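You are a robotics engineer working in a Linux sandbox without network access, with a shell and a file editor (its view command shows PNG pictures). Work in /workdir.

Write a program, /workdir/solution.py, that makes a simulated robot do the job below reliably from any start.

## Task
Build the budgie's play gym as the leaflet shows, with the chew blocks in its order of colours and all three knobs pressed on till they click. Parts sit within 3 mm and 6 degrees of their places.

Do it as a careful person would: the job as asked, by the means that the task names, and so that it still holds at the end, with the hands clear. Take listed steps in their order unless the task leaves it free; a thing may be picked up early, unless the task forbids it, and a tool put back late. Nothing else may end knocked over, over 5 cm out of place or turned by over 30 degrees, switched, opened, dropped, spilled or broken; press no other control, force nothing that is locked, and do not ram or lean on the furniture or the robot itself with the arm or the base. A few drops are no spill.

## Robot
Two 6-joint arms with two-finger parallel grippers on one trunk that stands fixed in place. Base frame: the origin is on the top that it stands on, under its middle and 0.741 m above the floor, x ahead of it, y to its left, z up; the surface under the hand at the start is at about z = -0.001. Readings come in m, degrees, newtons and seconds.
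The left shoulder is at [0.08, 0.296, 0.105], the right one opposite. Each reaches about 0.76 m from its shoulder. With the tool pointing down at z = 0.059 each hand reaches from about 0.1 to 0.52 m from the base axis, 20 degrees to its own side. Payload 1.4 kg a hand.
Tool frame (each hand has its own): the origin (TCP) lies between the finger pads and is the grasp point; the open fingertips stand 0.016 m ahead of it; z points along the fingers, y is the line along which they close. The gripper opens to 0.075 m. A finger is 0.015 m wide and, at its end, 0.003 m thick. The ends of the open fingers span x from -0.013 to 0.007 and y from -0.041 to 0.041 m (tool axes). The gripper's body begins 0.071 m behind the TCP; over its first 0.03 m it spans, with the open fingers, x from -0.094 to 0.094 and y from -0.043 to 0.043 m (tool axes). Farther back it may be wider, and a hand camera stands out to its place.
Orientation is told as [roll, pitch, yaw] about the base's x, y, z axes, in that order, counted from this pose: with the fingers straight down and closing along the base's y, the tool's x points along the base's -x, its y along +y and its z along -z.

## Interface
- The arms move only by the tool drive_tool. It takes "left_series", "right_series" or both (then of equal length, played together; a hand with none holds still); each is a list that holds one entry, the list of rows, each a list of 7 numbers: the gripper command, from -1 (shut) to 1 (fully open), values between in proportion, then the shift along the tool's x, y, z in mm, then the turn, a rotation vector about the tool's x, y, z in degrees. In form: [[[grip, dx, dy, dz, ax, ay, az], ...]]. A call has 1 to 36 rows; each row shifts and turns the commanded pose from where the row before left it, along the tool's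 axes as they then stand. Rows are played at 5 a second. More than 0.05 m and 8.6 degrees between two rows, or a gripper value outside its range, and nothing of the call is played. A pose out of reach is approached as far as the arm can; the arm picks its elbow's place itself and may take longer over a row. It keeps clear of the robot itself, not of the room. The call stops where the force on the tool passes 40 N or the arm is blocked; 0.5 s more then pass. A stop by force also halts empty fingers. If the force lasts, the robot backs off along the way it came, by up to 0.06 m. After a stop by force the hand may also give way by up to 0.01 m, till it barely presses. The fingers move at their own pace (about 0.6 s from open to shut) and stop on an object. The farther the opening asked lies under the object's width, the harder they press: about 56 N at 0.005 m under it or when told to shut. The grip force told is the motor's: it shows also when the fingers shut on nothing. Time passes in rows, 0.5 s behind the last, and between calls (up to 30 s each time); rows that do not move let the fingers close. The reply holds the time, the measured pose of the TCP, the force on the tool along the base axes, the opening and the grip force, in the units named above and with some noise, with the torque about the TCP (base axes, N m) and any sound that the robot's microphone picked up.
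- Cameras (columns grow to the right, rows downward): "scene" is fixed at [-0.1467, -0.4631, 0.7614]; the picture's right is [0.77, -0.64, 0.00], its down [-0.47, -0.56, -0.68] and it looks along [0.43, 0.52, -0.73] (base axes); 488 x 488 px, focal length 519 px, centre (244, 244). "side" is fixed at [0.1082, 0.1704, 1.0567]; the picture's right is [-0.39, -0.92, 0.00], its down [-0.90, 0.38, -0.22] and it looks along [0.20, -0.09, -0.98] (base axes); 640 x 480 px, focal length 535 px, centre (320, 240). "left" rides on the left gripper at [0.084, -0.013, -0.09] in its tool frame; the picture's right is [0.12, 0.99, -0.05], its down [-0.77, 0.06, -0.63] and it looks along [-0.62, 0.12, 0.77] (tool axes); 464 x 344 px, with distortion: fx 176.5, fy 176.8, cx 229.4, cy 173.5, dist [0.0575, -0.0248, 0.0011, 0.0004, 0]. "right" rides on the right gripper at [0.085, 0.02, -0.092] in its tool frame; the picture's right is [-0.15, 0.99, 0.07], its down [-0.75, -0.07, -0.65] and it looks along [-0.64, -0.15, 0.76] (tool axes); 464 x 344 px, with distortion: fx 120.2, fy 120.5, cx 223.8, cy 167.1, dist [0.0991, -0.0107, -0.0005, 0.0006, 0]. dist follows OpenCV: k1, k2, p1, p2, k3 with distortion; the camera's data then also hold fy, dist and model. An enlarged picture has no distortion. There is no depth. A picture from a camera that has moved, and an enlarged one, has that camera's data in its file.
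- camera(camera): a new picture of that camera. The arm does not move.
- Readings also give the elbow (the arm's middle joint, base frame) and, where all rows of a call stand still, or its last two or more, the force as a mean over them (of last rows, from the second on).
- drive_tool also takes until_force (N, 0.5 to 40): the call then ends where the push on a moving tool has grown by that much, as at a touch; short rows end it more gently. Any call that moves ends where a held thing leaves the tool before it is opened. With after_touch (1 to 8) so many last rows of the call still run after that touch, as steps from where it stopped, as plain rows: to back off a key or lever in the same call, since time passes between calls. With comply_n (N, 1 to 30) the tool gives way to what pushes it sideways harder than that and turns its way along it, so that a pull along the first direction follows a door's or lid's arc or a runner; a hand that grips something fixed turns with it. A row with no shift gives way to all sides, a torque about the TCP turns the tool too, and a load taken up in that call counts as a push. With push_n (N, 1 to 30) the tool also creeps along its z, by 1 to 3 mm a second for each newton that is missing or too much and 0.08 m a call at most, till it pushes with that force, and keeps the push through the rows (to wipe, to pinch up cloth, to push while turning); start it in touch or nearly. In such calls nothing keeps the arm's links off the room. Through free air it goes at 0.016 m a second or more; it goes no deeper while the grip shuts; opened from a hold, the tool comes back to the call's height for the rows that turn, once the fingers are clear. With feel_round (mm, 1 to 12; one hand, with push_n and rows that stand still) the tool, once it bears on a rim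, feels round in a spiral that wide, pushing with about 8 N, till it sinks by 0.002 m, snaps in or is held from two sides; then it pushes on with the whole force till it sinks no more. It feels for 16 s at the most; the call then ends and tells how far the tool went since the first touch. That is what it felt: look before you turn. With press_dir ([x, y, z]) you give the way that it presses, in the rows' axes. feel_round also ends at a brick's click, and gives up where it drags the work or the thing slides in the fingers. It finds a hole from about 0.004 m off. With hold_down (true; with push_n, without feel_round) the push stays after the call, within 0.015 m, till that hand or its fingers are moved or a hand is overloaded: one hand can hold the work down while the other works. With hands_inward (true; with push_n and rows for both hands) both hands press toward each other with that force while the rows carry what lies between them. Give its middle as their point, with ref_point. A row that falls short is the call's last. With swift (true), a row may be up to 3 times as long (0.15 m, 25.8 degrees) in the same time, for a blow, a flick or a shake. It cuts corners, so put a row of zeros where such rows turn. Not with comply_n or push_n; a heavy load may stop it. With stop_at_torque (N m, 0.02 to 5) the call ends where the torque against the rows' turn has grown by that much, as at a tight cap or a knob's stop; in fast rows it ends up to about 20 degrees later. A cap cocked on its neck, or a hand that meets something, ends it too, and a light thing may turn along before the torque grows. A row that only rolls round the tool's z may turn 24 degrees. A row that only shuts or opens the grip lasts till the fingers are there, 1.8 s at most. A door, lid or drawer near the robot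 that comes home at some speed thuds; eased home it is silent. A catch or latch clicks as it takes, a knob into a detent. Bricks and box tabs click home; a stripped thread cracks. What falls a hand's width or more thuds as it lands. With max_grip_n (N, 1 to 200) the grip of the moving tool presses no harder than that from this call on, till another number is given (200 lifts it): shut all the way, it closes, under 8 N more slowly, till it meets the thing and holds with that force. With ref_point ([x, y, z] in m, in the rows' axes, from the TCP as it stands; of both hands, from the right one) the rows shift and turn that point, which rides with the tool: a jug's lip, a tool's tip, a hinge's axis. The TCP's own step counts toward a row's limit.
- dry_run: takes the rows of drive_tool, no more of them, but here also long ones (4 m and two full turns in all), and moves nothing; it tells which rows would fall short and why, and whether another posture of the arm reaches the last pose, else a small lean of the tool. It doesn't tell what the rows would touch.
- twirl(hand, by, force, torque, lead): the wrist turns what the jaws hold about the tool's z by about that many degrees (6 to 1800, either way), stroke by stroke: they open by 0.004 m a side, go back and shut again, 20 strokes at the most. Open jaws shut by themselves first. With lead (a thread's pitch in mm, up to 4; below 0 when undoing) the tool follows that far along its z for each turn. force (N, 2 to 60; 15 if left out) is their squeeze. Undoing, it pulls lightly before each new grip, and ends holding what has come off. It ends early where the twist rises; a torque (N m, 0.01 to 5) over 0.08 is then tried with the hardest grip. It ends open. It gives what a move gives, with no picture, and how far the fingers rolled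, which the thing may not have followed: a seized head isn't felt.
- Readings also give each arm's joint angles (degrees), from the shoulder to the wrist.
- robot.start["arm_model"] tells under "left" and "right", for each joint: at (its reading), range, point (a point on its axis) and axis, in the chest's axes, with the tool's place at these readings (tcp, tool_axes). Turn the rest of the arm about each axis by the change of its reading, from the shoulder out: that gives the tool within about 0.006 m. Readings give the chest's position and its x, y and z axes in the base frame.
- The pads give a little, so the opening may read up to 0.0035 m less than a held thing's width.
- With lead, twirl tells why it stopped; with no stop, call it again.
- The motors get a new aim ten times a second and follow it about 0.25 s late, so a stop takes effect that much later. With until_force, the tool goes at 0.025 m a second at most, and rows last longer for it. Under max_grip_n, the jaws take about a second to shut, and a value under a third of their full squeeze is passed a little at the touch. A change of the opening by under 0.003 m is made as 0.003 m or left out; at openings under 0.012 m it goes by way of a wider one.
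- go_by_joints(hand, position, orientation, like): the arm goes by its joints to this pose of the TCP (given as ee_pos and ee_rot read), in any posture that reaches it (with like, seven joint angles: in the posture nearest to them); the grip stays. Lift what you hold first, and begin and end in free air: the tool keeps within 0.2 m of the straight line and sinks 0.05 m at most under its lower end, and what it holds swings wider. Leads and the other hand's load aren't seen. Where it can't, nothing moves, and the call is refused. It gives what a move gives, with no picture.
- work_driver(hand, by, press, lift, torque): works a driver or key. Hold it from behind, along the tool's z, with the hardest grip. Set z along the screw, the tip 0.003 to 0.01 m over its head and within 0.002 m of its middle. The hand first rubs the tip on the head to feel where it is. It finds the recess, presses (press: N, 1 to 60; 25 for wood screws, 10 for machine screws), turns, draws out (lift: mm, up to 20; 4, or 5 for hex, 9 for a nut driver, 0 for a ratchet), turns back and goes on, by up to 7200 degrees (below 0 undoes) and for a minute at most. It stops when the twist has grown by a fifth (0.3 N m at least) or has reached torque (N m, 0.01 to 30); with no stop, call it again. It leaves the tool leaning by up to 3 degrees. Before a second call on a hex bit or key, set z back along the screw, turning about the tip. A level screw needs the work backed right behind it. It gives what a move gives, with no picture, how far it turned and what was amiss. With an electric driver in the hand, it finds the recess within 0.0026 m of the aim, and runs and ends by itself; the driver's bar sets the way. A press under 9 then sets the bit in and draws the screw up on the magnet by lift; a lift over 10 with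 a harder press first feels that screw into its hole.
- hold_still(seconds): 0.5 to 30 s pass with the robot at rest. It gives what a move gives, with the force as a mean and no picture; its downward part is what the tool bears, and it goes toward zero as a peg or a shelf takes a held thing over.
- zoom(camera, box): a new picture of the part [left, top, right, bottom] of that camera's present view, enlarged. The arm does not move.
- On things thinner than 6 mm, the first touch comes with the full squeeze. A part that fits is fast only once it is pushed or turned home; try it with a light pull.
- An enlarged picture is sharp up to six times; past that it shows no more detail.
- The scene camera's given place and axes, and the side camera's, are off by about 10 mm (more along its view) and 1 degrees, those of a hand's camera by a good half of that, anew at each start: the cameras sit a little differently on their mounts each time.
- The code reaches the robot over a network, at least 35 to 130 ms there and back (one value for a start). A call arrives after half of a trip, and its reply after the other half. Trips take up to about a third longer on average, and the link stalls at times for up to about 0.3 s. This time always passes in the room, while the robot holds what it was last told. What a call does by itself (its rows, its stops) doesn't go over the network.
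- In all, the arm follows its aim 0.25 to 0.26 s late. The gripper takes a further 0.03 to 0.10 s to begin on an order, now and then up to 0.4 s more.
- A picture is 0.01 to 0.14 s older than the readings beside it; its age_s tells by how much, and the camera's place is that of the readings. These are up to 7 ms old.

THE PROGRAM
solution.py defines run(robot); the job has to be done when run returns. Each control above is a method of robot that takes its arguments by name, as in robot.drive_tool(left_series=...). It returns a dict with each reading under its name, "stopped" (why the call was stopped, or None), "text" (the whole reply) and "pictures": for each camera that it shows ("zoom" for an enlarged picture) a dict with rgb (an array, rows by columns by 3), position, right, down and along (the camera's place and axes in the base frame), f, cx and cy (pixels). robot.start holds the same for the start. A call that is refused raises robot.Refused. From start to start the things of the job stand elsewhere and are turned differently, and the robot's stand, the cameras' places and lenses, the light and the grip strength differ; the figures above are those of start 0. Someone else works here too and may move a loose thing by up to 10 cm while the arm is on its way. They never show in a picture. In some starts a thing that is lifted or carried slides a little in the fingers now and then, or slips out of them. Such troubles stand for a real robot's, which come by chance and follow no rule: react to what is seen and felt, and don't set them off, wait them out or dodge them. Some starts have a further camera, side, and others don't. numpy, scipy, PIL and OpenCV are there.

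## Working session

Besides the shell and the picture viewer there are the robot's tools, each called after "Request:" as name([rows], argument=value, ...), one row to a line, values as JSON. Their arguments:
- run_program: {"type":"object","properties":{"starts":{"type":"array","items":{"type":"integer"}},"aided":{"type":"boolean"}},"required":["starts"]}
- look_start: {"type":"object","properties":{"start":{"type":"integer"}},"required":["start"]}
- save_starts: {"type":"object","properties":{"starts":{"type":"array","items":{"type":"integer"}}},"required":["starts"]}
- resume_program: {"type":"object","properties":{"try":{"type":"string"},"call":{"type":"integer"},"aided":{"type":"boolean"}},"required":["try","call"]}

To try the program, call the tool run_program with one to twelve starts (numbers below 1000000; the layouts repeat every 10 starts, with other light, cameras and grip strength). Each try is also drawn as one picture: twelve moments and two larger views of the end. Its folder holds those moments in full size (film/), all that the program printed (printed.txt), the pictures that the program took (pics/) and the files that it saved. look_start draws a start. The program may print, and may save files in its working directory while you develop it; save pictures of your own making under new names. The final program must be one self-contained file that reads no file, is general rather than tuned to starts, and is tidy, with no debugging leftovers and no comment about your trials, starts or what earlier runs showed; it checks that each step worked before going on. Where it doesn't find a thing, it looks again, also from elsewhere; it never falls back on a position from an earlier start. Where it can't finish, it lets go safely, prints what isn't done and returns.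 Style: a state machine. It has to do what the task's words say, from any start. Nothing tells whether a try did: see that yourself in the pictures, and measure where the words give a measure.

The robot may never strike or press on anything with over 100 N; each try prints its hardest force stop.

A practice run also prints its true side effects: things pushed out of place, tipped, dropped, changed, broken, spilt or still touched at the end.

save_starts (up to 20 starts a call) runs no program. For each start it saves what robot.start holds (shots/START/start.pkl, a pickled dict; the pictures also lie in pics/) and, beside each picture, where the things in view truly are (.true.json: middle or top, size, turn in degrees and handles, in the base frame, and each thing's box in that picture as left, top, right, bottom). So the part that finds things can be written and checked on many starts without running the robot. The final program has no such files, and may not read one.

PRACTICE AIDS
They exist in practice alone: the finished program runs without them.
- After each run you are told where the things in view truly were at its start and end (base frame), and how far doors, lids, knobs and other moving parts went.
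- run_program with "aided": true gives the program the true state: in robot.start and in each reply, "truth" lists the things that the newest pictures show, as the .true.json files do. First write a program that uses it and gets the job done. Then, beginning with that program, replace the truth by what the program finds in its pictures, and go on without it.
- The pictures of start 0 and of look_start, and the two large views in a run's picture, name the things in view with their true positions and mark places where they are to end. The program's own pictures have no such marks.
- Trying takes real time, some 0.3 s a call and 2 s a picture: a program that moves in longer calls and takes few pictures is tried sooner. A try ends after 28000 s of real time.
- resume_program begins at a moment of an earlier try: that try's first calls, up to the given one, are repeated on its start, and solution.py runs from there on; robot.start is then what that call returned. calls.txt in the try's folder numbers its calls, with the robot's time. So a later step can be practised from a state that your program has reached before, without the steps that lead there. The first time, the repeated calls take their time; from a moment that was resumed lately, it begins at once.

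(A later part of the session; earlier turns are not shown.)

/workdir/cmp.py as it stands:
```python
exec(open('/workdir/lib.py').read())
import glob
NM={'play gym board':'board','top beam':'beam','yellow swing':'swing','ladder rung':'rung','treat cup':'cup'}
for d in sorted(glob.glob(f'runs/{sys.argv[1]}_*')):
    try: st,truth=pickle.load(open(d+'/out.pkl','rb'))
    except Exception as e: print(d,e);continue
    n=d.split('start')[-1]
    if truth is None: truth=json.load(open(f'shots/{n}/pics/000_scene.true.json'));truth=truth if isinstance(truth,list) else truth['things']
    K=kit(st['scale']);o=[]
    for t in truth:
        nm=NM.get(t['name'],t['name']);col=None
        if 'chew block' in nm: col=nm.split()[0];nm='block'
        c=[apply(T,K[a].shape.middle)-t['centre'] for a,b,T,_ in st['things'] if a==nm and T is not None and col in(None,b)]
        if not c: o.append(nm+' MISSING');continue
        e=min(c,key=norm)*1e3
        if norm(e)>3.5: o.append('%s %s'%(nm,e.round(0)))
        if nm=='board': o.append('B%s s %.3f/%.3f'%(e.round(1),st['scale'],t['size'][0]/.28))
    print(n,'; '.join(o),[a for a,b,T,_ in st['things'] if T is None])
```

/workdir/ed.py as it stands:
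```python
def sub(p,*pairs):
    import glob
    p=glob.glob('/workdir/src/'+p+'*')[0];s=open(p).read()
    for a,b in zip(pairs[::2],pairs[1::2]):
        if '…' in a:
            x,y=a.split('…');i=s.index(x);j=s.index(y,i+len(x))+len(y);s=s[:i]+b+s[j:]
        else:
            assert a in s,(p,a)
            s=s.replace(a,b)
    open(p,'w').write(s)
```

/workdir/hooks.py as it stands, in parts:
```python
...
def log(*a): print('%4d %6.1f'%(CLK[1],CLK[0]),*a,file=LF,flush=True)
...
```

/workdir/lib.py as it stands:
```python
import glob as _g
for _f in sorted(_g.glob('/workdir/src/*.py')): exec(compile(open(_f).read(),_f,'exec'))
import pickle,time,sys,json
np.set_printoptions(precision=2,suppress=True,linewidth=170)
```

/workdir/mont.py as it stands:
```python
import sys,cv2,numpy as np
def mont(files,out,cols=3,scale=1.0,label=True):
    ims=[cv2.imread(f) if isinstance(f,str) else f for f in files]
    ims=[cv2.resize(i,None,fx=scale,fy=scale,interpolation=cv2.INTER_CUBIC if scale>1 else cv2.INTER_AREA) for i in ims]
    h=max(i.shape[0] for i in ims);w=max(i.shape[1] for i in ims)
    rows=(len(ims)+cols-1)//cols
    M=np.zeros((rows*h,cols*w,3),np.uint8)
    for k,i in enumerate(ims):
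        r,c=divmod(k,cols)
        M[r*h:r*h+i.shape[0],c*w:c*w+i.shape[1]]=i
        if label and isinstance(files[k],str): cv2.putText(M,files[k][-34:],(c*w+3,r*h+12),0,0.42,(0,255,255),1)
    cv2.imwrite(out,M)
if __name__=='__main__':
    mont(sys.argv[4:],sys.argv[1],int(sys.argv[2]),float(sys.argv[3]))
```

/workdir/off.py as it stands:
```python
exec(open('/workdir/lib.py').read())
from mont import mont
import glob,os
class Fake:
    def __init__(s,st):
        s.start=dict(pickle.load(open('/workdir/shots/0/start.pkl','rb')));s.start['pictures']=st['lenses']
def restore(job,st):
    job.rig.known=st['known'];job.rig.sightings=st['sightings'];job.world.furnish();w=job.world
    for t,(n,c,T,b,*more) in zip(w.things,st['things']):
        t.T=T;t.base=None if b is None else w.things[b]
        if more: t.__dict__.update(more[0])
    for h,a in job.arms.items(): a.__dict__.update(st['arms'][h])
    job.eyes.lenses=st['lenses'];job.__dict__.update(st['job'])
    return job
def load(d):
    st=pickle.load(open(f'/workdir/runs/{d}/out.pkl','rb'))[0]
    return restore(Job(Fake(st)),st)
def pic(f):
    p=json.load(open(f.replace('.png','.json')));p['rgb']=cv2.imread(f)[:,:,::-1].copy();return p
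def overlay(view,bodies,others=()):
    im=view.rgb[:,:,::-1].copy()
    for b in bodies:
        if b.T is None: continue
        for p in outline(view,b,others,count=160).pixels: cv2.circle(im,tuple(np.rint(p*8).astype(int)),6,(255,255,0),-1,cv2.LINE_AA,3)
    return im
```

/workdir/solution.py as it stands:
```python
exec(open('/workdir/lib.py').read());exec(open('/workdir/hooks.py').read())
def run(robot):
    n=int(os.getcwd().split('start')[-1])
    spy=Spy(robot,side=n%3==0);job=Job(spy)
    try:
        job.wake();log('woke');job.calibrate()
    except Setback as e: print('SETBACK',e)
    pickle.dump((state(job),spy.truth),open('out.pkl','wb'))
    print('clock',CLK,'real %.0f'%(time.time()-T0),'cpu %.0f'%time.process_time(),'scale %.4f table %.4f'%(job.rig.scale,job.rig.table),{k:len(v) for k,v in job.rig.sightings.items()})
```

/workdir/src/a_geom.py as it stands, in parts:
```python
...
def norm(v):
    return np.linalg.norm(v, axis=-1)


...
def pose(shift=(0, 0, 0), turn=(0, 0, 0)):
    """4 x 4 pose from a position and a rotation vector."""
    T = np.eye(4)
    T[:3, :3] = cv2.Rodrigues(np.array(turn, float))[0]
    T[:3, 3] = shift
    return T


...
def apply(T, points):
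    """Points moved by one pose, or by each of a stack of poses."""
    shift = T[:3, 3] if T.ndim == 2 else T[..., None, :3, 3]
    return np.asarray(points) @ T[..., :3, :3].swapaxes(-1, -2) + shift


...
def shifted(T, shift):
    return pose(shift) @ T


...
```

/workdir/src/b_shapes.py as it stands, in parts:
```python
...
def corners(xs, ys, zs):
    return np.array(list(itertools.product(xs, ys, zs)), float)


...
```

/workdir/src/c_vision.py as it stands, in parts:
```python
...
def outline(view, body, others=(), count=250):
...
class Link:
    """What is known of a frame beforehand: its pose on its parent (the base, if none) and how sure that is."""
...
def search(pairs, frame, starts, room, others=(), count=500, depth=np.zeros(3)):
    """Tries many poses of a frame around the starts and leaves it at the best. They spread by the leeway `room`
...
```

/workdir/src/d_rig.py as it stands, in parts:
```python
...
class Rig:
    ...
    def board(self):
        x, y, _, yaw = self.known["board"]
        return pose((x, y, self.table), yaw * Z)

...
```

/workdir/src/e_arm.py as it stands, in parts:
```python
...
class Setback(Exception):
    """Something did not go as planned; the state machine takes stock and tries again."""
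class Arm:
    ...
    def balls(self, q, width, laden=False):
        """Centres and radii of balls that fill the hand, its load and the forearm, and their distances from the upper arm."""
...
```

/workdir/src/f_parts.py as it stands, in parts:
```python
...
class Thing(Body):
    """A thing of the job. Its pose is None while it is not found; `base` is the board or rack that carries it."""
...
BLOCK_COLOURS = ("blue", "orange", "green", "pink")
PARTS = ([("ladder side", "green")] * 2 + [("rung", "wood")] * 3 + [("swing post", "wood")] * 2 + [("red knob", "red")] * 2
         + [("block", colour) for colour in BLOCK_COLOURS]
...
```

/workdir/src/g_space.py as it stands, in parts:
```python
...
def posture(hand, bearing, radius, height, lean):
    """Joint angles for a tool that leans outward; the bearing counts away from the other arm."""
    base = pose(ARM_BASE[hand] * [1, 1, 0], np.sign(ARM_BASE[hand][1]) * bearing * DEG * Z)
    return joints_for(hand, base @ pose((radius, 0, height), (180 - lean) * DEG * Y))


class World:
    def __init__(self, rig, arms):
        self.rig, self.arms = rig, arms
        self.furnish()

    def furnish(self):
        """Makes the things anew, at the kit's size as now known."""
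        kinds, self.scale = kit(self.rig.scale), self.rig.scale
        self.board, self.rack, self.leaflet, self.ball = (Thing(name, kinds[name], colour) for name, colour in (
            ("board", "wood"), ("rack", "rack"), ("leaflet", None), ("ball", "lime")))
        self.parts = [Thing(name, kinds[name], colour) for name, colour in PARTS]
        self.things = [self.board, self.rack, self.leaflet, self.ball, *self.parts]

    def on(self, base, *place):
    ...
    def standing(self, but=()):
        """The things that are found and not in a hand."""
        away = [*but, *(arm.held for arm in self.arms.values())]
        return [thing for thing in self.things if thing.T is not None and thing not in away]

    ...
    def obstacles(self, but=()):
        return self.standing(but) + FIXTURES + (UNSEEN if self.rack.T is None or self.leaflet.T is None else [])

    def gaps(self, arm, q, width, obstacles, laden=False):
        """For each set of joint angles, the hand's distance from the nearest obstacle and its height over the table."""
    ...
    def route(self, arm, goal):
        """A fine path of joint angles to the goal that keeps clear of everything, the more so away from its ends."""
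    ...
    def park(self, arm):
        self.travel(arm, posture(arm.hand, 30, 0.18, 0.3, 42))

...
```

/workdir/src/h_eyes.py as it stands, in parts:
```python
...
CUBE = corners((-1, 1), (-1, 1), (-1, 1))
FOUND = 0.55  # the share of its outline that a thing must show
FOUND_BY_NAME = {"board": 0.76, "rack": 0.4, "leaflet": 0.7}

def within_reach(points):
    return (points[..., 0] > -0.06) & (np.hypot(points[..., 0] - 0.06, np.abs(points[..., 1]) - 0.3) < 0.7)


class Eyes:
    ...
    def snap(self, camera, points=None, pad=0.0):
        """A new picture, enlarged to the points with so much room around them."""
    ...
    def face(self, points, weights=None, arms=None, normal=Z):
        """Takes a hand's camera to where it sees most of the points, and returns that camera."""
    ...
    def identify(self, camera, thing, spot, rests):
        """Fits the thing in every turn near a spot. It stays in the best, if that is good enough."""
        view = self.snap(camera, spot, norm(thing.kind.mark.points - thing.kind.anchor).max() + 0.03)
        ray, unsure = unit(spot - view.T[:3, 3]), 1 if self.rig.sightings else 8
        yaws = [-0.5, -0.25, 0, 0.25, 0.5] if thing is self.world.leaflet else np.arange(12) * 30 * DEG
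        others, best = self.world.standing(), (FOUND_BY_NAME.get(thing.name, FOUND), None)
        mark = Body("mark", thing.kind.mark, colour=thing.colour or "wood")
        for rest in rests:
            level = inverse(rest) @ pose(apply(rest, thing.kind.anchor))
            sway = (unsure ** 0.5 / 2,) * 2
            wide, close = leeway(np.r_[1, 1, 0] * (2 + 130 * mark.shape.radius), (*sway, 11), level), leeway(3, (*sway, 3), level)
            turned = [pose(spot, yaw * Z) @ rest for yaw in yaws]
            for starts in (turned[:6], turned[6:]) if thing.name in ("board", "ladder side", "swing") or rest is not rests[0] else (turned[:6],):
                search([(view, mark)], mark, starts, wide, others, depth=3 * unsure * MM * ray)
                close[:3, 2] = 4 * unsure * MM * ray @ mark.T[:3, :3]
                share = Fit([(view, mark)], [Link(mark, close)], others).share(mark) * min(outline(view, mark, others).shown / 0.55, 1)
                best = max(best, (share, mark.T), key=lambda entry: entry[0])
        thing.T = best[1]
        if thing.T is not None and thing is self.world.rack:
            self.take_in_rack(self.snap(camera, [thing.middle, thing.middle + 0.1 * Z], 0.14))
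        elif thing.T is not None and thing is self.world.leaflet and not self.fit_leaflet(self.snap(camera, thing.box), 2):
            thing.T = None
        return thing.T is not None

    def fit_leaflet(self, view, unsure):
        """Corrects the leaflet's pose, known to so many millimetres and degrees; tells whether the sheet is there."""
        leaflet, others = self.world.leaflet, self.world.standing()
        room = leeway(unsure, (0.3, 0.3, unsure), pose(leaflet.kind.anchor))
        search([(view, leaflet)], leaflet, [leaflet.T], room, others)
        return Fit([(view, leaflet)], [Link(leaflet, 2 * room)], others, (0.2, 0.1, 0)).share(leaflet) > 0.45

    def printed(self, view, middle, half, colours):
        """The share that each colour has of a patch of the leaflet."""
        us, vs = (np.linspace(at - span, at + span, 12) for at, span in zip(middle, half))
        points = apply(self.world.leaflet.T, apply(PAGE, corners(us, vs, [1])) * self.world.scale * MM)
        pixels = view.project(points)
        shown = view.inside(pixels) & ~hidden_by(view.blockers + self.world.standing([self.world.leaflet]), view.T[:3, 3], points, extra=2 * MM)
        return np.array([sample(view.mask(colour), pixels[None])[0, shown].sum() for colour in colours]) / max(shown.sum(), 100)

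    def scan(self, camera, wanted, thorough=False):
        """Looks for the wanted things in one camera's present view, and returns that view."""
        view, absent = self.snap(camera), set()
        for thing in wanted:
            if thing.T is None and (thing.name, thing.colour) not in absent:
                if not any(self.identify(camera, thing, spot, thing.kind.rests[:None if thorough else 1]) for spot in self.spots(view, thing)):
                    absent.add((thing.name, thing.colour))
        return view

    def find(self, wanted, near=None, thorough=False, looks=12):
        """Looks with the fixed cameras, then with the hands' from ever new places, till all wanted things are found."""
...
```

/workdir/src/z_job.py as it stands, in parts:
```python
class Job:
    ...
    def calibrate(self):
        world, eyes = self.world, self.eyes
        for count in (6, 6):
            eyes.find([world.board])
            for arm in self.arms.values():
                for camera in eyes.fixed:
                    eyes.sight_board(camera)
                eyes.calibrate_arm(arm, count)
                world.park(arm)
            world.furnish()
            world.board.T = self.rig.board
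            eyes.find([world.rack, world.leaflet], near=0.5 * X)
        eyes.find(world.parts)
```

Request:
run_program(starts=[121,122,123,124,125])

```text
start 121: the program ran to its end; ended at 18 s after 16 calls; force stops 0; side effects: none; picture: runs/013_start121/film.png
truly, at the start (base frame, m): play gym board middle [0.39, -0.235, 0.013], turned -69.0 degrees; swing post middle [0.438, 0.143, 0.095], turned 66.0 degrees; swing post middle [0.468, 0.034, 0.095], turned -122.0 degrees; top beam middle [0.144, -0.107, 0.004], turned -23.0 degrees; yellow swing middle [0.548, -0.481, 0.008], turned -52.0 degrees; ladder side middle [0.403, 0.075, 0.05], turned 105.0 degrees; ladder side middle [0.358, 0.062, 0.05], turned 105.0 degrees; ladder rung middle [0.252, -0.38, 0.005], turned -85.0 degrees; ladder rung middle [0.341, -0.453, 0.005], turned -58.0 degrees; ladder rung middle [0.414, -0.547, 0.005], turned -37.0 degrees; chew post middle [0.453, 0.088, 0.059], turned 86.0 degrees; orange chew block middle [0.546, -0.305, 0.007], turned -128.0 degrees; blue chew block middle [0.208, -0.582, 0.007], turned -78.0 degrees; green chew block middle [0.535, -0.372, 0.007], turned -72.0 degrees; pink chew block middle [0.189, -0.334, 0.007], turned 160.0 degrees; treat cup middle [0.406, -0.709, 0.015], turned -165.0 degrees
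truly, at the end (base frame, m): play gym board middle [0.39, -0.235, 0.013], turned -69.0 degrees; swing post middle [0.438, 0.143, 0.095], turned 66.0 degrees; swing post middle [0.468, 0.034, 0.095], turned -122.0 degrees; top beam middle [0.144, -0.107, 0.004], turned -23.0 degrees; yellow swing middle [0.548, -0.481, 0.008], turned -52.0 degrees; ladder side middle [0.403, 0.075, 0.05], turned 105.0 degrees; ladder side middle [0.358, 0.062, 0.05], turned 105.0 degrees; ladder rung middle [0.252, -0.38, 0.005], turned -85.0 degrees; ladder rung middle [0.341, -0.453, 0.005], turned -58.0 degrees; ladder rung middle [0.414, -0.547, 0.005], turned -37.0 degrees; chew post middle [0.453, 0.088, 0.059], turned 86.0 degrees; orange chew block middle [0.546, -0.305, 0.007], turned -128.0 degrees; blue chew block middle [0.208, -0.582, 0.007], turned -78.0 degrees; green chew block middle [0.535, -0.372, 0.007], turned -72.0 degrees; pink chew block middle [0.189, -0.334, 0.007], turned 160.0 degrees; treat cup middle [0.406, -0.709, 0.015], turned -165.0 degrees
SETBACK there is no clear way for the arm
clock [18.0, 16] real 16 cpu 5 scale 1.0000 table -0.0030 {}

start 122: the program ran to its end; ended at 19 s after 16 calls; force stops 0; side effects: none; picture: runs/013_start122/film.png
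truly, at the start (base frame, m): play gym board middle [0.247, 0.053, 0.013], turned -121.0 degrees; swing post middle [0.487, 0.243, 0.096], turned 108.0 degrees; swing post middle [0.501, 0.298, 0.096], turned 71.0 degrees; top beam middle [0.236, 0.301, 0.005], turned 133.0 degrees; yellow swing middle [0.403, -0.354, 0.008], turned -99.0 degrees; ladder side middle [0.451, 0.311, 0.05], turned 76.0 degrees; ladder side middle [0.405, 0.323, 0.05], turned 76.0 degrees; ladder rung middle [0.188, -0.157, 0.006], turned -80.0 degrees; ladder rung middle [0.304, -0.188, 0.006], turned -97.0 degrees; ladder rung middle [0.251, -0.254, 0.006], turned -78.0 degrees; chew post middle [0.516, 0.353, 0.06], turned 151.0 degrees; blue chew block middle [0.447, -0.146, 0.008], turned -107.0 degrees; orange chew block middle [0.43, -0.061, 0.008], turned 71.0 degrees; green chew block middle [0.346, -0.106, 0.008], turned 110.0 degrees; pink chew block middle [0.05, -0.109, 0.008], turned -100.0 degrees; treat cup middle [0.318, -0.311, 0.015], turned -110.0 degrees
truly, at the end (base frame, m): play gym board middle [0.247, 0.053, 0.013], turned -121.0 degrees; swing post middle [0.487, 0.243, 0.096], turned 108.0 degrees; swing post middle [0.501, 0.298, 0.096], turned 71.0 degrees; top beam middle [0.236, 0.301, 0.005], turned 133.0 degrees; yellow swing middle [0.403, -0.354, 0.008], turned -99.0 degrees; ladder side middle [0.451, 0.311, 0.05], turned 76.0 degrees; ladder side middle [0.405, 0.323, 0.05], turned 76.0 degrees; ladder rung middle [0.188, -0.157, 0.006], turned -80.0 degrees; ladder rung middle [0.304, -0.188, 0.006], turned -97.0 degrees; ladder rung middle [0.251, -0.254, 0.006], turned -78.0 degrees; chew post middle [0.516, 0.353, 0.06], turned 151.0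 degrees; blue chew block middle [0.447, -0.146, 0.008], turned -107.0 degrees; orange chew block middle [0.43, -0.061, 0.008], turned 71.0 degrees; green chew block middle [0.346, -0.106, 0.008], turned 110.0 degrees; pink chew block middle [0.05, -0.109, 0.008], turned -100.0 degrees; treat cup middle [0.318, -0.311, 0.015], turned -110.0 degrees
SETBACK there is no clear way for the arm
clock [18.8, 16] real 17 cpu 5 scale 1.0000 table -0.0030 {}

start 123: the program ran to its end; ended at 18 s after 16 calls; force stops 0; side effects: none; picture: runs/013_start123/film.png
truly, at the start (base frame, m): play gym board middle [0.349, 0.093, 0.007], turned -106.0 degrees; swing post middle [0.55, 0.273, 0.099], turned -58.0 degrees; swing post middle [0.567, 0.334, 0.099], turned 131.0 degrees; top beam middle [0.329, 0.441, -0.003], turned 154.0 degrees; yellow swing middle [0.379, -0.319, 0.001], turned -123.0 degrees; ladder side middle [0.511, 0.35, 0.048], turned 75.0 degrees; ladder side middle [0.46, 0.364, 0.048], turned 75.0 degrees; ladder rung middle [0.161, 0.037, -0.002], turned -90.0 degrees; ladder rung middle [0.293, -0.122, -0.002], turned -106.0 degrees; ladder rung middle [0.287, -0.186, -0.002], turned -93.0 degrees; chew post middle [0.584, 0.396, 0.059], turned 7.0 degrees; blue chew block middle [0.181, 0.112, 0.0], turned 104.0 degrees; orange chew block middle [0.24, -0.318, 0.0], turned 58.0 degrees; green chew block middle [0.299, -0.253, 0.0], turned -96.0 degrees; pink chew block middle [0.49, 0.062, 0.0], turned -105.0 degrees; treat cup middle [0.514, 0.152, 0.009], turned 24.0 degrees
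truly, at the end (base frame, m): play gym board middle [0.349, 0.093, 0.007], turned -106.0 degrees; swing post middle [0.55, 0.273, 0.099], turned -58.0 degrees; swing post middle [0.567, 0.334, 0.099], turned 131.0 degrees; top beam middle [0.329, 0.441, -0.003], turned 154.0 degrees; yellow swing middle [0.379, -0.319, 0.001], turned -123.0 degrees; ladder side middle [0.511, 0.35, 0.048], turned 75.0 degrees; ladder side middle [0.46, 0.364, 0.048], turned 75.0 degrees; ladder rung middle [0.161, 0.037, -0.002], turned -90.0 degrees; ladder rung middle [0.293, -0.122, -0.002], turned -106.0 degrees; ladder rung middle [0.287, -0.186, -0.002], turned -93.0 degrees; chew post middle [0.584, 0.396, 0.059], turned 7.0 degrees; blue chew block middle [0.181, 0.112, 0.0], turned 104.0 degrees; orange chew block middle [0.24, -0.318, 0.0], turned 58.0 degrees; green chew block middle [0.299, -0.253, 0.0], turned -96.0 degrees; pink chew block middle [0.49, 0.062, 0.0], turned -105.0 degrees; treat cup middle [0.514, 0.152, 0.009], turned 24.0 degrees
SETBACK there is no clear way for the arm
clock [17.9, 16] real 17 cpu 5 scale 1.0000 table -0.0030 {}

start 124: the program ran to its end; ended at 49 s after 38 calls; force stops 0; side effects: none; picture: runs/013_start124/film.png
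truly, at the start (base frame, m): play gym board middle [0.36, 0.182, 0.009], turned -116.0 degrees; swing post middle [0.59, 0.502, 0.096], turned 13.0 degrees; swing post middle [0.564, 0.448, 0.096], turned 25.0 degrees; top beam middle [0.519, 0.202, 0.0], turned 85.0 degrees; yellow swing middle [0.359, -0.195, 0.003], turned -76.0 degrees; ladder side middle [0.514, 0.472, 0.048], turned 64.0 degrees; ladder side middle [0.469, 0.493, 0.048], turned 64.0 degrees; ladder rung middle [0.282, -0.005, 0.0], turned -97.0 degrees; ladder rung middle [0.256, -0.042, 0.0], turned -117.0 degrees; ladder rung middle [0.24, -0.089, 0.0], turned -95.0 degrees; chew post middle [0.538, 0.394, 0.058], turned 115.0 degrees; blue chew block middle [0.443, -0.081, 0.003], turned -137.0 degrees; orange chew block middle [0.345, -0.081, 0.003], turned 157.0 degrees; green chew block middle [0.464, 0.083, 0.003], turned 153.0 degrees; pink chew block middle [0.501, -0.151, 0.003], turned 70.0 degrees; treat cup middle [0.134, 0.158, 0.011], turned -12.0 degrees
truly, at the end (base frame, m): play gym board middle [0.36, 0.182, 0.009], turned -116.0 degrees; swing post middle [0.59, 0.502, 0.096], turned 13.0 degrees; swing post middle [0.564, 0.448, 0.096], turned 25.0 degrees; top beam middle [0.519, 0.202, 0.0], turned 85.0 degrees; yellow swing middle [0.359, -0.195, 0.003], turned -76.0 degrees; ladder side middle [0.514, 0.472, 0.048], turned 64.0 degrees; ladder side middle [0.469, 0.493, 0.048], turned 64.0 degrees; ladder rung middle [0.282, -0.005, 0.0], turned -97.0 degrees; ladder rung middle [0.256, -0.042, 0.0], turned -117.0 degrees; ladder rung middle [0.24, -0.089, 0.0], turned -95.0 degrees; chew post middle [0.538, 0.394, 0.058], turned 115.0 degrees; blue chew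 block middle [0.443, -0.081, 0.003], turned -137.0 degrees; orange chew block middle [0.345, -0.081, 0.003], turned 157.0 degrees; green chew block middle [0.464, 0.083, 0.003], turned 153.0 degrees; pink chew block middle [0.501, -0.151, 0.003], turned 70.0 degrees; treat cup middle [0.134, 0.158, 0.011], turned -12.0 degrees
SETBACK there is no clear way for the arm
clock [49.1, 38] real 36 cpu 8 scale 1.0000 table -0.0030 {}

start 125: the program ran to its end; ended at 18 s after 16 calls; force stops 0; side effects: none; picture: runs/013_start125/film.png
truly, at the start (base frame, m): play gym board middle [0.224, 0.109, 0.004], turned 168.0 degrees; swing post middle [0.544, 0.472, 0.087], turned -89.0 degrees; swing post middle [0.531, 0.36, 0.087], turned -73.0 degrees; top beam middle [0.23, 0.423, -0.004], turned 159.0 degrees; yellow swing middle [0.441, -0.232, 0.0], turned -97.0 degrees; ladder side middle [0.486, 0.422, 0.041], turned 83.0 degrees; ladder side middle [0.439, 0.427, 0.041], turned 83.0 degrees; ladder rung middle [0.268, -0.032, -0.003], turned -110.0 degrees; ladder rung middle [0.216, -0.082, -0.003], turned -81.0 degrees; ladder rung middle [0.209, -0.188, -0.003], turned -124.0 degrees; chew post middle [0.538, 0.416, 0.051], turned -11.0 degrees; orange chew block middle [0.562, -0.127, -0.001], turned -85.0 degrees; blue chew block middle [0.309, -0.155, -0.001], turned -163.0 degrees; green chew block middle [0.384, -0.139, -0.001], turned 82.0 degrees; pink chew block middle [0.49, -0.114, -0.001], turned 156.0 degrees; treat cup middle [0.121, -0.044, 0.006], turned -56.0 degrees
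truly, at the end (base frame, m): play gym board middle [0.224, 0.109, 0.004], turned 168.0 degrees; swing post middle [0.544, 0.472, 0.087], turned -89.0 degrees; swing post middle [0.531, 0.36, 0.087], turned -73.0 degrees; top beam middle [0.23, 0.423, -0.004], turned 159.0 degrees; yellow swing middle [0.441, -0.232, 0.0], turned -97.0 degrees; ladder side middle [0.486, 0.422, 0.041], turned 83.0 degrees; ladder side middle [0.439, 0.427, 0.041], turned 83.0 degrees; ladder rung middle [0.268, -0.032, -0.003], turned -110.0 degrees; ladder rung middle [0.216, -0.082, -0.003], turned -81.0 degrees; ladder rung middle [0.209, -0.188, -0.003], turned -124.0 degrees; chew post middle [0.538, 0.416, 0.051], turned -11.0 degrees; orange chew block middle [0.562, -0.127, -0.001], turned -85.0 degrees; blue chew block middle [0.309, -0.155, -0.001], turned -163.0 degrees; green chew block middle [0.384, -0.139, -0.001], turned 82.0 degrees; pink chew block middle [0.49, -0.114, -0.001], turned 156.0 degrees; treat cup middle [0.121, -0.044, 0.006], turned -56.0 degrees
SETBACK there is no clear way for the arm
clock [17.8, 16] real 15 cpu 4 scale 1.0000 table -0.0030 {}
```

```bash
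cd /workdir && python3 cmp.py 013 | sed 's/ladder side[^;]*;//g; s/swing post[^;]*;//g'; for n in 121 122 123 124 125; do echo == $n; grep -E "fit" runs/013_start$n/log.txt | awk '{printf "%s:%s%s ", $4,substr($6,1,2),substr($NF,3)}'; echo; done
```

```text
121 board MISSING;   beam MISSING; swing MISSING;   rung MISSING; rung MISSING; rung MISSING; chew post MISSING; block MISSING; block MISSING; block MISSING; block MISSING; cup MISSING ['board', 'rack', 'leaflet', 'ball', 'ladder side', 'ladder side', 'rung', 'rung', 'rung', 'swing post', 'swing post', 'red knob', 'red knob', 'block', 'block', 'block', 'block', 'chew post', 'beam', 'cup', 'purple knob', 'swing']
122 board MISSING;   beam MISSING; swing MISSING;   rung MISSING; rung MISSING; rung MISSING; chew post MISSING; block MISSING; block MISSING; block MISSING; block MISSING; cup MISSING ['board', 'rack', 'leaflet', 'ball', 'ladder side', 'ladder side', 'rung', 'rung', 'rung', 'swing post', 'swing post', 'red knob', 'red knob', 'block', 'block', 'block', 'block', 'chew post', 'beam', 'cup', 'purple knob', 'swing']
123 board MISSING;   beam MISSING; swing MISSING;   rung MISSING; rung MISSING; rung MISSING; chew post MISSING; block MISSING; block MISSING; block MISSING; block MISSING; cup MISSING ['board', 'rack', 'leaflet', 'ball', 'ladder side', 'ladder side', 'rung', 'rung', 'rung', 'swing post', 'swing post', 'red knob', 'red knob', 'block', 'block', 'block', 'block', 'chew post', 'beam', 'cup', 'purple knob', 'swing']
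124 board MISSING;   beam MISSING; swing MISSING;   rung MISSING; rung MISSING; rung MISSING; chew post MISSING; block MISSING; block MISSING; block MISSING; block MISSING; cup MISSING ['board', 'rack', 'leaflet', 'ball', 'ladder side', 'ladder side', 'rung', 'rung', 'rung', 'swing post', 'swing post', 'red knob', 'red knob', 'block', 'block', 'block', 'block', 'chew post', 'beam', 'cup', 'purple knob', 'swing']
125 board MISSING;   beam MISSING; swing MISSING;   rung MISSING; rung MISSING; rung MISSING; chew post MISSING; block MISSING; block MISSING; block MISSING; block MISSING; cup MISSING ['board', 'rack', 'leaflet', 'ball', 'ladder side', 'ladder side', 'rung', 'rung', 'rung', 'swing post', 'swing post', 'red knob', 'red knob', 'block', 'block', 'block', 'block', 'chew post', 'beam', 'cup', 'purple knob', 'swing']
== 121
1:gr00 2:gr00 
== 122
1:gr00 2:gr00 
== 123
1:gr00 2:gr00 
== 124
1:gr00 2:gr00 3:gr00 4:gr00 5:gr00 
== 125
1:gr00 2:gr00 
```

```bash
cd /workdir && python3 - <<'E'
from ed import sub
sub('c',"view.blockers + [other for other in others if other is not body]","[other for other in (*view.blockers, *others) if other is not body]")
E
cat > /tmp/an.py <<'E'
exec(open('/workdir/off.py').read())
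j=load('013_start121');w=j.world;a=j.arms['left']
g=posture('left',55,.17,.13,-15);print(a.q/DEG,g/DEG)
print(np.array(w.gaps(a,np.linspace(a.q,g,9),a.width,w.obstacles(),True))*1e3)
c,r,ap=a.balls(g[None],.075);d=norm(c-ARM_BASE['left']-.02*Z)-.085-r;print(d.argmin(),d.min(),(ap-r).argmin(),(ap-r).min(),len(r))
for i in range(4):
    t=time.time()
    try:print(len(w.route(a,g)),time.time()-t)
    except Setback as e:print(e,time.time()-t)
E
python3 /tmp/an.py
```

```text
[-20.16   0.86 107.51  87.01  -0.22   0.36] [ 55.     0.68 107.24  87.09   0.    -0.  ]
[[-22.75 -26.11 -24.68 -25.34 -24.14 -15.77  -0.36   7.67   7.75]
 [114.98 115.15 115.33 115.5  115.68 115.85 116.03 116.21 116.38]]
87 0.05903098332642193 87 0.01974802589375698 95
there is no clear way for the arm 2.0933611392974854
there is no clear way for the arm 2.077247381210327
there is no clear way for the arm 2.1510910987854004
there is no clear way for the arm 2.092193603515625
```

```bash
cd /workdir && python3 - <<'E'
from ed import sub
sub('g',"((-100, 70), (320, 215), (500, 290))","((-100, 70), (290, 115), (370, 215), (500, 290))",
"(end_gaps[:, None] - 1.5 * MM + 0.25 * care * away)","(end_gaps[:, None] - 1.5 * MM / care ** 0.5 + 0.25 * care ** 2 * away)","(1.0, 0.6, 0.3)","(1.0, 0.65, 0.35, 0.12)",
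"UPRIGHT) for x, z in","UPRIGHT)\n          for x, z in")
sub('z',"0.17, 0.13, -15","0.17, 0.13, -12")
E
```

```text
(no output)
```

Request:
run_program(starts=[122,125])

```text
start 122: the program ran to its end; ended at 208 s after 126 calls; force stops 0; side effects: none; picture: runs/014_start122/film.png
truly, at the start (base frame, m): play gym board middle [0.247, 0.053, 0.013], turned -121.0 degrees; swing post middle [0.487, 0.243, 0.096], turned 108.0 degrees; swing post middle [0.501, 0.298, 0.096], turned 71.0 degrees; top beam middle [0.236, 0.301, 0.005], turned 133.0 degrees; yellow swing middle [0.403, -0.354, 0.008], turned -99.0 degrees; ladder side middle [0.451, 0.311, 0.05], turned 76.0 degrees; ladder side middle [0.405, 0.323, 0.05], turned 76.0 degrees; ladder rung middle [0.188, -0.157, 0.006], turned -80.0 degrees; ladder rung middle [0.304, -0.188, 0.006], turned -97.0 degrees; ladder rung middle [0.251, -0.254, 0.006], turned -78.0 degrees; chew post middle [0.516, 0.353, 0.06], turned 151.0 degrees; blue chew block middle [0.447, -0.146, 0.008], turned -107.0 degrees; orange chew block middle [0.43, -0.061, 0.008], turned 71.0 degrees; green chew block middle [0.346, -0.106, 0.008], turned 110.0 degrees; pink chew block middle [0.05, -0.109, 0.008], turned -100.0 degrees; treat cup middle [0.318, -0.311, 0.015], turned -110.0 degrees
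truly, at the end (base frame, m): play gym board middle [0.247, 0.053, 0.013], turned -121.0 degrees; swing post middle [0.487, 0.243, 0.096], turned 108.0 degrees; swing post middle [0.501, 0.298, 0.096], turned 71.0 degrees; top beam middle [0.236, 0.301, 0.005], turned 133.0 degrees; yellow swing middle [0.403, -0.354, 0.008], turned -99.0 degrees; ladder side middle [0.451, 0.311, 0.05], turned 76.0 degrees; ladder side middle [0.405, 0.323, 0.05], turned 76.0 degrees; ladder rung middle [0.188, -0.157, 0.006], turned -80.0 degrees; ladder rung middle [0.304, -0.188, 0.006], turned -97.0 degrees; ladder rung middle [0.251, -0.254, 0.006], turned -78.0 degrees; chew post middle [0.516, 0.353, 0.06], turned 151.0 degrees; blue chew block middle [0.447, -0.146, 0.008], turned -107.0 degrees; orange chew block middle [0.43, -0.061, 0.008], turned 71.0 degrees; green chew block middle [0.346, -0.106, 0.008], turned 110.0 degrees; pink chew block middle [0.05, -0.109, 0.008], turned -100.0 degrees; treat cup middle [0.318, -0.311, 0.015], turned -110.0 degrees
clock [201.9, 126] real 151 cpu 26 scale 0.9456 table -0.0003 {'left': 12, 'right': 12, 'scene': 2}

start 125: the program ran to its end; ended at 179 s after 112 calls; force stops 0; side effects: none; picture: runs/014_start125/film.png
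truly, at the start (base frame, m): play gym board middle [0.224, 0.109, 0.004], turned 168.0 degrees; swing post middle [0.544, 0.472, 0.087], turned -89.0 degrees; swing post middle [0.531, 0.36, 0.087], turned -73.0 degrees; top beam middle [0.23, 0.423, -0.004], turned 159.0 degrees; yellow swing middle [0.441, -0.232, 0.0], turned -97.0 degrees; ladder side middle [0.486, 0.422, 0.041], turned 83.0 degrees; ladder side middle [0.439, 0.427, 0.041], turned 83.0 degrees; ladder rung middle [0.268, -0.032, -0.003], turned -110.0 degrees; ladder rung middle [0.216, -0.082, -0.003], turned -81.0 degrees; ladder rung middle [0.209, -0.188, -0.003], turned -124.0 degrees; chew post middle [0.538, 0.416, 0.051], turned -11.0 degrees; orange chew block middle [0.562, -0.127, -0.001], turned -85.0 degrees; blue chew block middle [0.309, -0.155, -0.001], turned -163.0 degrees; green chew block middle [0.384, -0.139, -0.001], turned 82.0 degrees; pink chew block middle [0.49, -0.114, -0.001], turned 156.0 degrees; treat cup middle [0.121, -0.044, 0.006], turned -56.0 degrees
truly, at the end (base frame, m): play gym board middle [0.224, 0.109, 0.004], turned 168.0 degrees; swing post middle [0.544, 0.472, 0.087], turned -89.0 degrees; swing post middle [0.531, 0.36, 0.087], turned -73.0 degrees; top beam middle [0.23, 0.423, -0.004], turned 159.0 degrees; yellow swing middle [0.441, -0.232, 0.0], turned -97.0 degrees; ladder side middle [0.486, 0.422, 0.041], turned 83.0 degrees; ladder side middle [0.439, 0.427, 0.041], turned 83.0 degrees; ladder rung middle [0.268, -0.032, -0.003], turned -110.0 degrees; ladder rung middle [0.216, -0.082, -0.003], turned -81.0 degrees; ladder rung middle [0.209, -0.188, -0.003], turned -124.0 degrees; chew post middle [0.538, 0.416, 0.051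], turned -11.0 degrees; orange chew block middle [0.562, -0.127, -0.001], turned -85.0 degrees; blue chew block middle [0.309, -0.155, -0.001], turned -163.0 degrees; green chew block middle [0.384, -0.139, -0.001], turned 82.0 degrees; pink chew block middle [0.49, -0.114, -0.001], turned 156.0 degrees; treat cup middle [0.121, -0.044, 0.006], turned -56.0 degrees
clock [172.7, 112] real 132 cpu 24 scale 0.9469 table -0.0077 {'scene': 4, 'left': 12, 'right': 12}
```

```bash
cd /workdir && cat > fl.sh <<'E'
for d in runs/$1_*; do echo == $d; grep -E " fit " $d/log.txt | awk '{printf "%s:%s%s ", $4,substr($6,1,2),substr($NF,3)}'; echo; done
E
python3 cmp.py 014 | sed 's/ladder side[^;]*;//g; s/swing post[^;]*;//g'|cut -c1-400; bash fl.sh 014
```

```text
122 board [ 3. -2.  2.]; B[ 3.2 -1.6  2.3] s 0.946/0.946;   beam [ 7. -2.  1.]; swing [-2. -5.  1.];   chew post [ 8. -6.  3.]; block [ 2. -3.  3.]; block [ 3. -3.  3.]; block [ 2. -3.  2.] ['ball']
125 board [ 1. -2.  4.]; B[ 0.7 -2.1  3.9] s 0.947/0.946;   beam [ 7. -3.  4.]; swing [-5. -5.  4.];   rung [-4. -2.  1.]; rung [-3. -1.  2.]; rung [-6. -2.  1.]; chew post [ 6. -8.  3.]; block [-2. -8.  6.]; block [-2. -4.  5.]; block [-2. -5.  6.]; block [-2. -7.  7.]; cup [-2. -0.  4.] []
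== runs/014_start122
1:gr90 2:gr73 3:ma62 4:ma67 5:ma26 6:ma24 7:ma32 8:ma17 9:ma26 10:ma24 11:ma21 12:ma11 13:ma53 14:ma93 15:bo66 16:bo94 17:bo93 18:bo95 19:bo95 20:bo89 21:bo96 22:bo69 23:bo93 24:bo93 25:bo94 26:bo94 27:bo95 28:bo96 29:ma45 30:ma19 31:ma75 32:ma75 33:le50 34:bo95 35:bo93 36:bo95 37:bo96 38:bo95 39:bo95 40:bo95 41:bo94 42:bo92 43:bo92 44:bo90 45:bo92 46:bo92 47:bo90 48:ma81 49:ma91 50:le79 51:ma87 52:ma15 53:ma84 54:ma14 55:ma86 56:ma94 57:ma93 58:ma93 59:ma94 60:ma92 61:ma92 62:ma90 63:ma10 64:ma03 65:ma90 66:ma93 67:ma36 68:ma85 
== runs/014_start125
1:gr89 2:gr89 3:ma92 4:ma92 5:ma90 6:bo92 7:bo96 8:bo96 9:bo94 10:bo95 11:bo96 12:bo94 13:bo86 14:bo93 15:bo95 16:bo93 17:bo94 18:bo94 19:bo93 20:ma32 21:ma82 22:ma86 23:le77 24:ma90 25:bo88 26:bo90 27:bo96 28:bo95 29:bo95 30:bo95 31:bo95 32:bo87 33:bo94 34:bo90 35:bo94 36:bo93 37:bo94 38:bo94 39:ma33 40:ma81 41:ma85 42:le85 43:ma93 44:ma79 45:ma82 46:ma81 47:ma92 48:ma92 49:ma92 50:ma90 51:ma88 52:ma93 53:ma20 54:ma85 55:ma04 56:ma03 57:ma04 58:ma96 59:ma91 60:ma35 61:ma80 
```

```bash
cd /workdir && python3 - <<'E'
from ed import sub
sub('g','''        self.rig, self.arms = rig, arms
        self.furnish()…*self.parts]
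''','''        self.rig, self.arms = rig, arms
        self.things = [Thing(name, colour) for name, colour in THINGS]
        self.board, self.rack, self.leaflet, self.ball, *self.parts = self.things
        self.rescale()

    def rescale(self):
        """Gives the things the kit's size as now known."""
        kinds, self.scale = kit(self.rig.scale), self.rig.scale
        for thing in self.things:
            thing.kind, thing.shape = kinds[thing.name], kinds[thing.name].shape
''')
sub('f','''    def __init__(self, name, kind, colour):…kind, None
''','''    def __init__(self, name, colour):
        super().__init__(name, None, colour=colour)
        self.kind, self.base = None, None
''','''PARTS = ([("ladder side", "green")] * 2 +''','''THINGS = ([("board", "wood"), ("rack", "rack"), ("leaflet", None), ("ball", "lime")]
          + [("ladder side", "green")] * 2 +''',"\n         + [(","\n          + [(")
sub('z','''            world.furnish()
            world.board.T = self.rig.board
''','''            world.rescale()
''',"        eyes.find(world.parts)","        self.order = eyes.read_order()\n        for arm in self.arms.values():\n            world.park(arm)\n        eyes.find(world.parts)")
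sub('h','FOUND = 0.55','FOUND = 0.6',
'''        others, best = self.world.standing(), (FOUND_BY_NAME.get(thing.name, FOUND), None)''','''        others, best = self.world.standing(), (-1, None)''',
'''            for starts in (turned[:6], turned[6:]) if…        thing.T = best[1]
''','''            for starts in (turned[:6], turned[-6:], None):
                if starts is None:
                    middle = apply(best[1], thing.shape.middle)
                    starts = [pose(middle, np.pi * Z) @ shifted(best[1], -middle)]
                search([(view, mark)], mark, starts, wide / (1 if len(starts) > 1 else 3), others, depth=3 * unsure * MM * ray)
                close[:3, 2] = 4 * unsure * MM * ray @ mark.T[:3, :3]
                share = Fit([(view, mark)], [Link(mark, close)], others).share(mark) * min(outline(view, mark, others).shown / 0.55, 1)
                best = max(best, (share, mark.T), key=lambda entry: entry[0])
                if best[0] > 0.85:
                    break
        thing.T = best[1] if best[0] > FOUND_BY_NAME.get(thing.name, FOUND) else None
''',
'''    def scan(self''','''    def read_order(self):
        """The blocks' colours from the bottom up, as the leaflet's two steps with blocks show them."""
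        leaflet, votes = self.world.leaflet, np.zeros((4, 4))
        orders = np.array(list(itertools.permutations(range(4))))
        for _ in range(5):
            for first, (cell, icons, blocks) in zip((0, 2), BLOCK_STEPS):
                points = apply(leaflet.T, apply(PAGE, corners(*cell, [2])) * self.world.scale * MM)
                view = self.snap(self.face(points, normal=(leaflet.T @ PAGE)[:3, 2]), points, 0.025)
                if self.fit_leaflet(view, 1.5):
                    listed = sum(self.printed(view, middle, (7, 6), BLOCK_COLOURS) for middle in icons)
                    drawn = [self.printed(view, middle, (5, 4), BLOCK_COLOURS) for middle in blocks]
                    votes[first:first + 2] += listed + drawn
            scores = votes[range(4), orders].sum(1)
            log(votes.round(2).tolist(),np.sort(scores)[-2:])
            if np.diff(np.sort(scores))[-1] > 0.2:
                return [BLOCK_COLOURS[i] for i in orders[scores.argmax()]]
        raise Setback("the leaflet's order of colours could not be read")

    def scan(self''',
'''

def within_reach''','''# On the page, for each step with blocks: its frame, the blocks in its list of parts, and the lower and upper one in its picture.
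BLOCK_STEPS = ((((121.5, 201.5), (200, 269.5)), ((163.5, 260), (191, 260)), ((185.5, 225.5), (185.5, 238))),
               (((-201.5, -121.5), (112, 182)), ((-160, 172), (-132.5, 172)), ((-138, 140.5), (-138, 152.5))))


def within_reach''')
E
sed -i 's/job.world.furnish()/job.world.rescale()/' off.py
sed -i "s/pickle.dump((state(job),spy.truth)/pickle.dump((state(job),spy.truth,CLK)/; s/{k:len(v) for k,v in job.rig.sightings.items()}/[len(v) for k,v in job.rig.sightings.items()],getattr(job,'order',0)/" solution.py
```

```text
(no output)
```

Request:
run_program(starts=[130,131])

```text
start 130: the program ran to its end; ended at 217 s after 109 calls; force stops 0; side effects: none; picture: runs/015_start130/film.png
truly, at the start (base frame, m): play gym board middle [0.304, 0.16, 0.015], turned -174.0 degrees; swing post middle [0.485, 0.461, 0.103], turned -79.0 degrees; swing post middle [0.47, 0.34, 0.103], turned 99.0 degrees; top beam middle [0.214, 0.35, 0.006], turned 170.0 degrees; yellow swing middle [0.394, -0.272, 0.009], turned -78.0 degrees; ladder side middle [0.422, 0.407, 0.054], turned 83.0 degrees; ladder side middle [0.371, 0.413, 0.054], turned 83.0 degrees; ladder rung middle [0.162, 0.004, 0.006], turned -96.0 degrees; ladder rung middle [0.256, -0.044, 0.006], turned -99.0 degrees; ladder rung middle [0.204, -0.138, 0.006], turned -90.0 degrees; chew post middle [0.477, 0.4, 0.065], turned -113.0 degrees; orange chew block middle [0.447, -0.07, 0.009], turned -83.0 degrees; blue chew block middle [0.345, -0.116, 0.009], turned -23.0 degrees; green chew block middle [0.183, -0.315, 0.009], turned 71.0 degrees; pink chew block middle [0.502, -0.142, 0.009], turned -118.0 degrees; treat cup middle [0.398, -0.167, 0.017], turned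 -155.0 degrees
truly, at the end (base frame, m): play gym board middle [0.304, 0.16, 0.015], turned -174.0 degrees; swing post middle [0.485, 0.461, 0.103], turned -79.0 degrees; swing post middle [0.47, 0.34, 0.103], turned 99.0 degrees; top beam middle [0.214, 0.35, 0.006], turned 170.0 degrees; yellow swing middle [0.394, -0.272, 0.009], turned -78.0 degrees; ladder side middle [0.422, 0.407, 0.054], turned 83.0 degrees; ladder side middle [0.371, 0.413, 0.054], turned 83.0 degrees; ladder rung middle [0.162, 0.004, 0.006], turned -96.0 degrees; ladder rung middle [0.256, -0.044, 0.006], turned -99.0 degrees; ladder rung middle [0.204, -0.138, 0.006], turned -90.0 degrees; chew post middle [0.477, 0.4, 0.065], turned -113.0 degrees; orange chew block middle [0.447, -0.07, 0.009], turned -83.0 degrees; blue chew block middle [0.345, -0.116, 0.009], turned -23.0 degrees; green chew block middle [0.183, -0.315, 0.009], turned 71.0 degrees; pink chew block middle [0.502, -0.142, 0.009], turned -118.0 degrees; treat cup middle [0.398, -0.167, 0.017], turned -155.0 degrees
SETBACK the leaflet's order of colours could not be read
clock [216.5, 109] real 150 cpu 20 scale 1.0184 table 0.0011 [4, 12, 12] 0

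start 131: the program ran to its end; ended at 220 s after 156 calls; force stops 0; side effects: none; picture: runs/015_start131/film.png
truly, at the start (base frame, m): play gym board middle [0.39, -0.235, 0.013], turned -69.0 degrees; swing post middle [0.438, 0.143, 0.095], turned 66.0 degrees; swing post middle [0.468, 0.034, 0.095], turned -122.0 degrees; top beam middle [0.144, -0.107, 0.004], turned -23.0 degrees; yellow swing middle [0.548, -0.481, 0.008], turned -52.0 degrees; ladder side middle [0.403, 0.075, 0.05], turned 105.0 degrees; ladder side middle [0.358, 0.062, 0.05], turned 105.0 degrees; ladder rung middle [0.252, -0.38, 0.005], turned -85.0 degrees; ladder rung middle [0.341, -0.453, 0.005], turned -58.0 degrees; ladder rung middle [0.414, -0.547, 0.005], turned -37.0 degrees; chew post middle [0.453, 0.088, 0.059], turned 86.0 degrees; orange chew block middle [0.546, -0.305, 0.007], turned -128.0 degrees; blue chew block middle [0.208, -0.582, 0.007], turned -78.0 degrees; green chew block middle [0.535, -0.372, 0.007], turned -72.0 degrees; pink chew block middle [0.189, -0.334, 0.007], turned 160.0 degrees; treat cup middle [0.406, -0.709, 0.015], turned -165.0 degrees
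truly, at the end (base frame, m): play gym board middle [0.39, -0.235, 0.013], turned -69.0 degrees; swing post middle [0.438, 0.143, 0.095], turned 66.0 degrees; swing post middle [0.468, 0.034, 0.095], turned -122.0 degrees; top beam middle [0.144, -0.107, 0.004], turned -23.0 degrees; yellow swing middle [0.548, -0.481, 0.008], turned -52.0 degrees; ladder side middle [0.403, 0.075, 0.05], turned 105.0 degrees; ladder side middle [0.358, 0.062, 0.05], turned 105.0 degrees; ladder rung middle [0.252, -0.38, 0.005], turned -85.0 degrees; ladder rung middle [0.341, -0.453, 0.005], turned -58.0 degrees; ladder rung middle [0.414, -0.547, 0.005], turned -37.0 degrees; chew post middle [0.453, 0.088, 0.059], turned 86.0 degrees; orange chew block middle [0.546, -0.305, 0.007], turned -128.0 degrees; blue chew block middle [0.208, -0.582, 0.007], turned -78.0 degrees; green chew block middle [0.535, -0.372, 0.007], turned -72.0 degrees; pink chew block middle [0.189, -0.334, 0.007], turned 160.0 degrees; treat cup middle [0.406, -0.709, 0.015], turned -165.0 degrees
clock [218.7, 156] real 177 cpu 37 scale 0.9385 table 0.0016 [4, 12, 12] ['orange', 'blue', 'green', 'pink']
```

```bash
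cd /workdir && python3 cmp.py 015 | sed 's/ladder side[^;]*;//g; s/swing post[^;]*;//g'|cut -c1-400; bash fl.sh 015; grep -h '\[\[' runs/015*/log.txt
```

```text
runs/015_start130 too many values to unpack (expected 2)
runs/015_start131 too many values to unpack (expected 2)
== runs/015_start130
1:gr81 2:gr81 3:ma62 4:ma92 5:ma89 6:bo92 7:bo95 8:bo95 9:bo94 10:bo95 11:bo94 12:bo94 13:bo94 14:bo94 15:bo93 16:bo95 17:bo95 18:bo95 19:bo95 20:ma81 21:ma81 22:ma81 23:ma85 24:ma79 25:ma00 26:le44 27:ma82 28:ma89 29:le46 30:bo94 31:bo94 32:bo95 33:bo95 34:bo95 35:bo90 36:bo94 37:bo94 38:bo93 39:bo94 40:bo93 41:bo93 42:bo95 43:bo93 44:le07 45:le19 46:le07 47:le03 48:le10 49:le10 50:le13 51:le07 52:le15 53:le17 
== runs/015_start131
1:gr94 2:gr90 3:ma62 4:ma94 5:bo95 6:bo94 7:bo94 8:bo95 9:bo94 10:bo95 11:bo94 12:bo93 13:bo95 14:bo94 15:bo94 16:bo95 17:bo93 18:bo94 19:ma89 20:ma71 21:ma67 22:ma00 23:le69 24:bo95 25:bo93 26:bo90 27:bo94 28:bo94 29:bo95 30:bo96 31:bo95 32:bo95 33:bo95 34:bo95 35:bo94 36:bo95 37:bo93 38:le92 39:le61 40:ma87 41:ma87 42:ma20 43:ma20 44:ma20 45:ma38 46:ma40 47:ma35 48:ma35 49:ma36 50:ma36 51:ma89 52:ma90 53:ma89 54:ma93 55:ma92 56:ma90 57:ma88 58:ma90 59:ma90 60:ma00 61:ma00 62:ma00 63:ma08 64:ma09 65:ma10 66:ma10 67:ma09 68:ma10 69:ma91 70:ma31 71:ma80 72:ma23 73:ma18 74:ma18 75:ma18 76:ma00 77:ma00 78:ma00 79:ma12 80:ma10 81:ma15 82:ma01 83:ma02 84:ma02 85:ma13 86:ma13 87:ma12 88:ma94 89:ma00 90:ma00 91:ma00 92:ma01 93:ma01 94:ma01 95:ma04 96:ma03 97:ma03 98:ma06 99:ma07 100:ma07 101:ma21 102:ma21 103:ma21 104:ma24 105:ma26 106:ma28 107:ma18 108:ma08 109:ma18 110:ma18 111:ma18 112:ma18 113:ma89 114:ma17 115:ma17 116:ma17 117:ma00 118:ma00 119:ma00 120:ma15 121:ma17 122:ma15 123:ma01 124:ma01 125:ma01 126:ma32 127:ma29 128:ma31 129:ma00 130:ma00 131:ma00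 132:ma15 133:ma36 134:ma85 135:ma22 136:ma23 137:ma22 138:ma05 139:ma05 140:ma00 141:ma00 142:ma00 143:ma01 144:ma11 145:ma11 146:ma11 147:ma13 148:ma14 149:ma11 150:ma13 151:ma21 152:ma17 153:ma14 154:ma11 155:ma17 156:ma06 157:ma06 158:ma07 159:ma05 160:ma07 161:ma10 162:ma07 163:ma08 164:ma07 165:ma08 166:ma04 167:ma04 168:ma04 169:ma14 170:ma06 171:ma00 172:ma00 173:ma03 174:ma16 175:ma14 176:ma15 177:ma78 178:ma80 179:ma53 180:ma16 181:ma14 182:ma52 183:ma12 184:ma10 185:ma13 186:ma11 187:ma11 188:ma15 189:ma16 190:ma16 191:ma17 192:ma07 193:ma07 194:ma07 195:ma00 196:ma00 197:ma06 198:ma10 199:ma11 200:ma10 201:ma00 202:ma00 203:ma00 204:ma28 205:ma67 206:ma53 207:ma00 208:ma00 209:ma53 
  93  183.2 [[0.0, 0.0, 0.0, 0.0], [0.0, 0.0, 0.0, 0.0], [0.0, 0.0, 0.0, 0.0], [0.0, 0.0, 0.0, 0.0]] [0. 0.]
  97  193.1 [[0.0, 0.0, 0.0, 0.0], [0.0, 0.0, 0.0, 0.0], [0.0, 0.0, 0.0, 0.0], [0.0, 0.0, 0.0, 0.0]] [0. 0.]
 101  199.3 [[0.0, 0.0, 0.0, 0.0], [0.0, 0.0, 0.0, 0.0], [0.0, 0.0, 0.0, 0.0], [0.0, 0.0, 0.0, 0.0]] [0. 0.]
 105  207.2 [[0.0, 0.0, 0.0, 0.0], [0.0, 0.0, 0.0, 0.0], [0.0, 0.0, 0.0, 0.0], [0.0, 0.0, 0.0, 0.0]] [0. 0.]
 109  216.5 [[0.0, 0.0, 0.0, 0.0], [0.0, 0.0, 0.0, 0.0], [0.0, 0.0, 0.0, 0.0], [0.0, 0.0, 0.0, 0.0]] [0. 0.]
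  87  164.7 [[0.94, 1.06, 0.0, 0.0], [1.19, 0.73, 0.0, 0.0], [0.0, 0.0, 0.96, 0.47], [0.0, 0.0, 0.63, 0.77]] [3.4  3.98]
```

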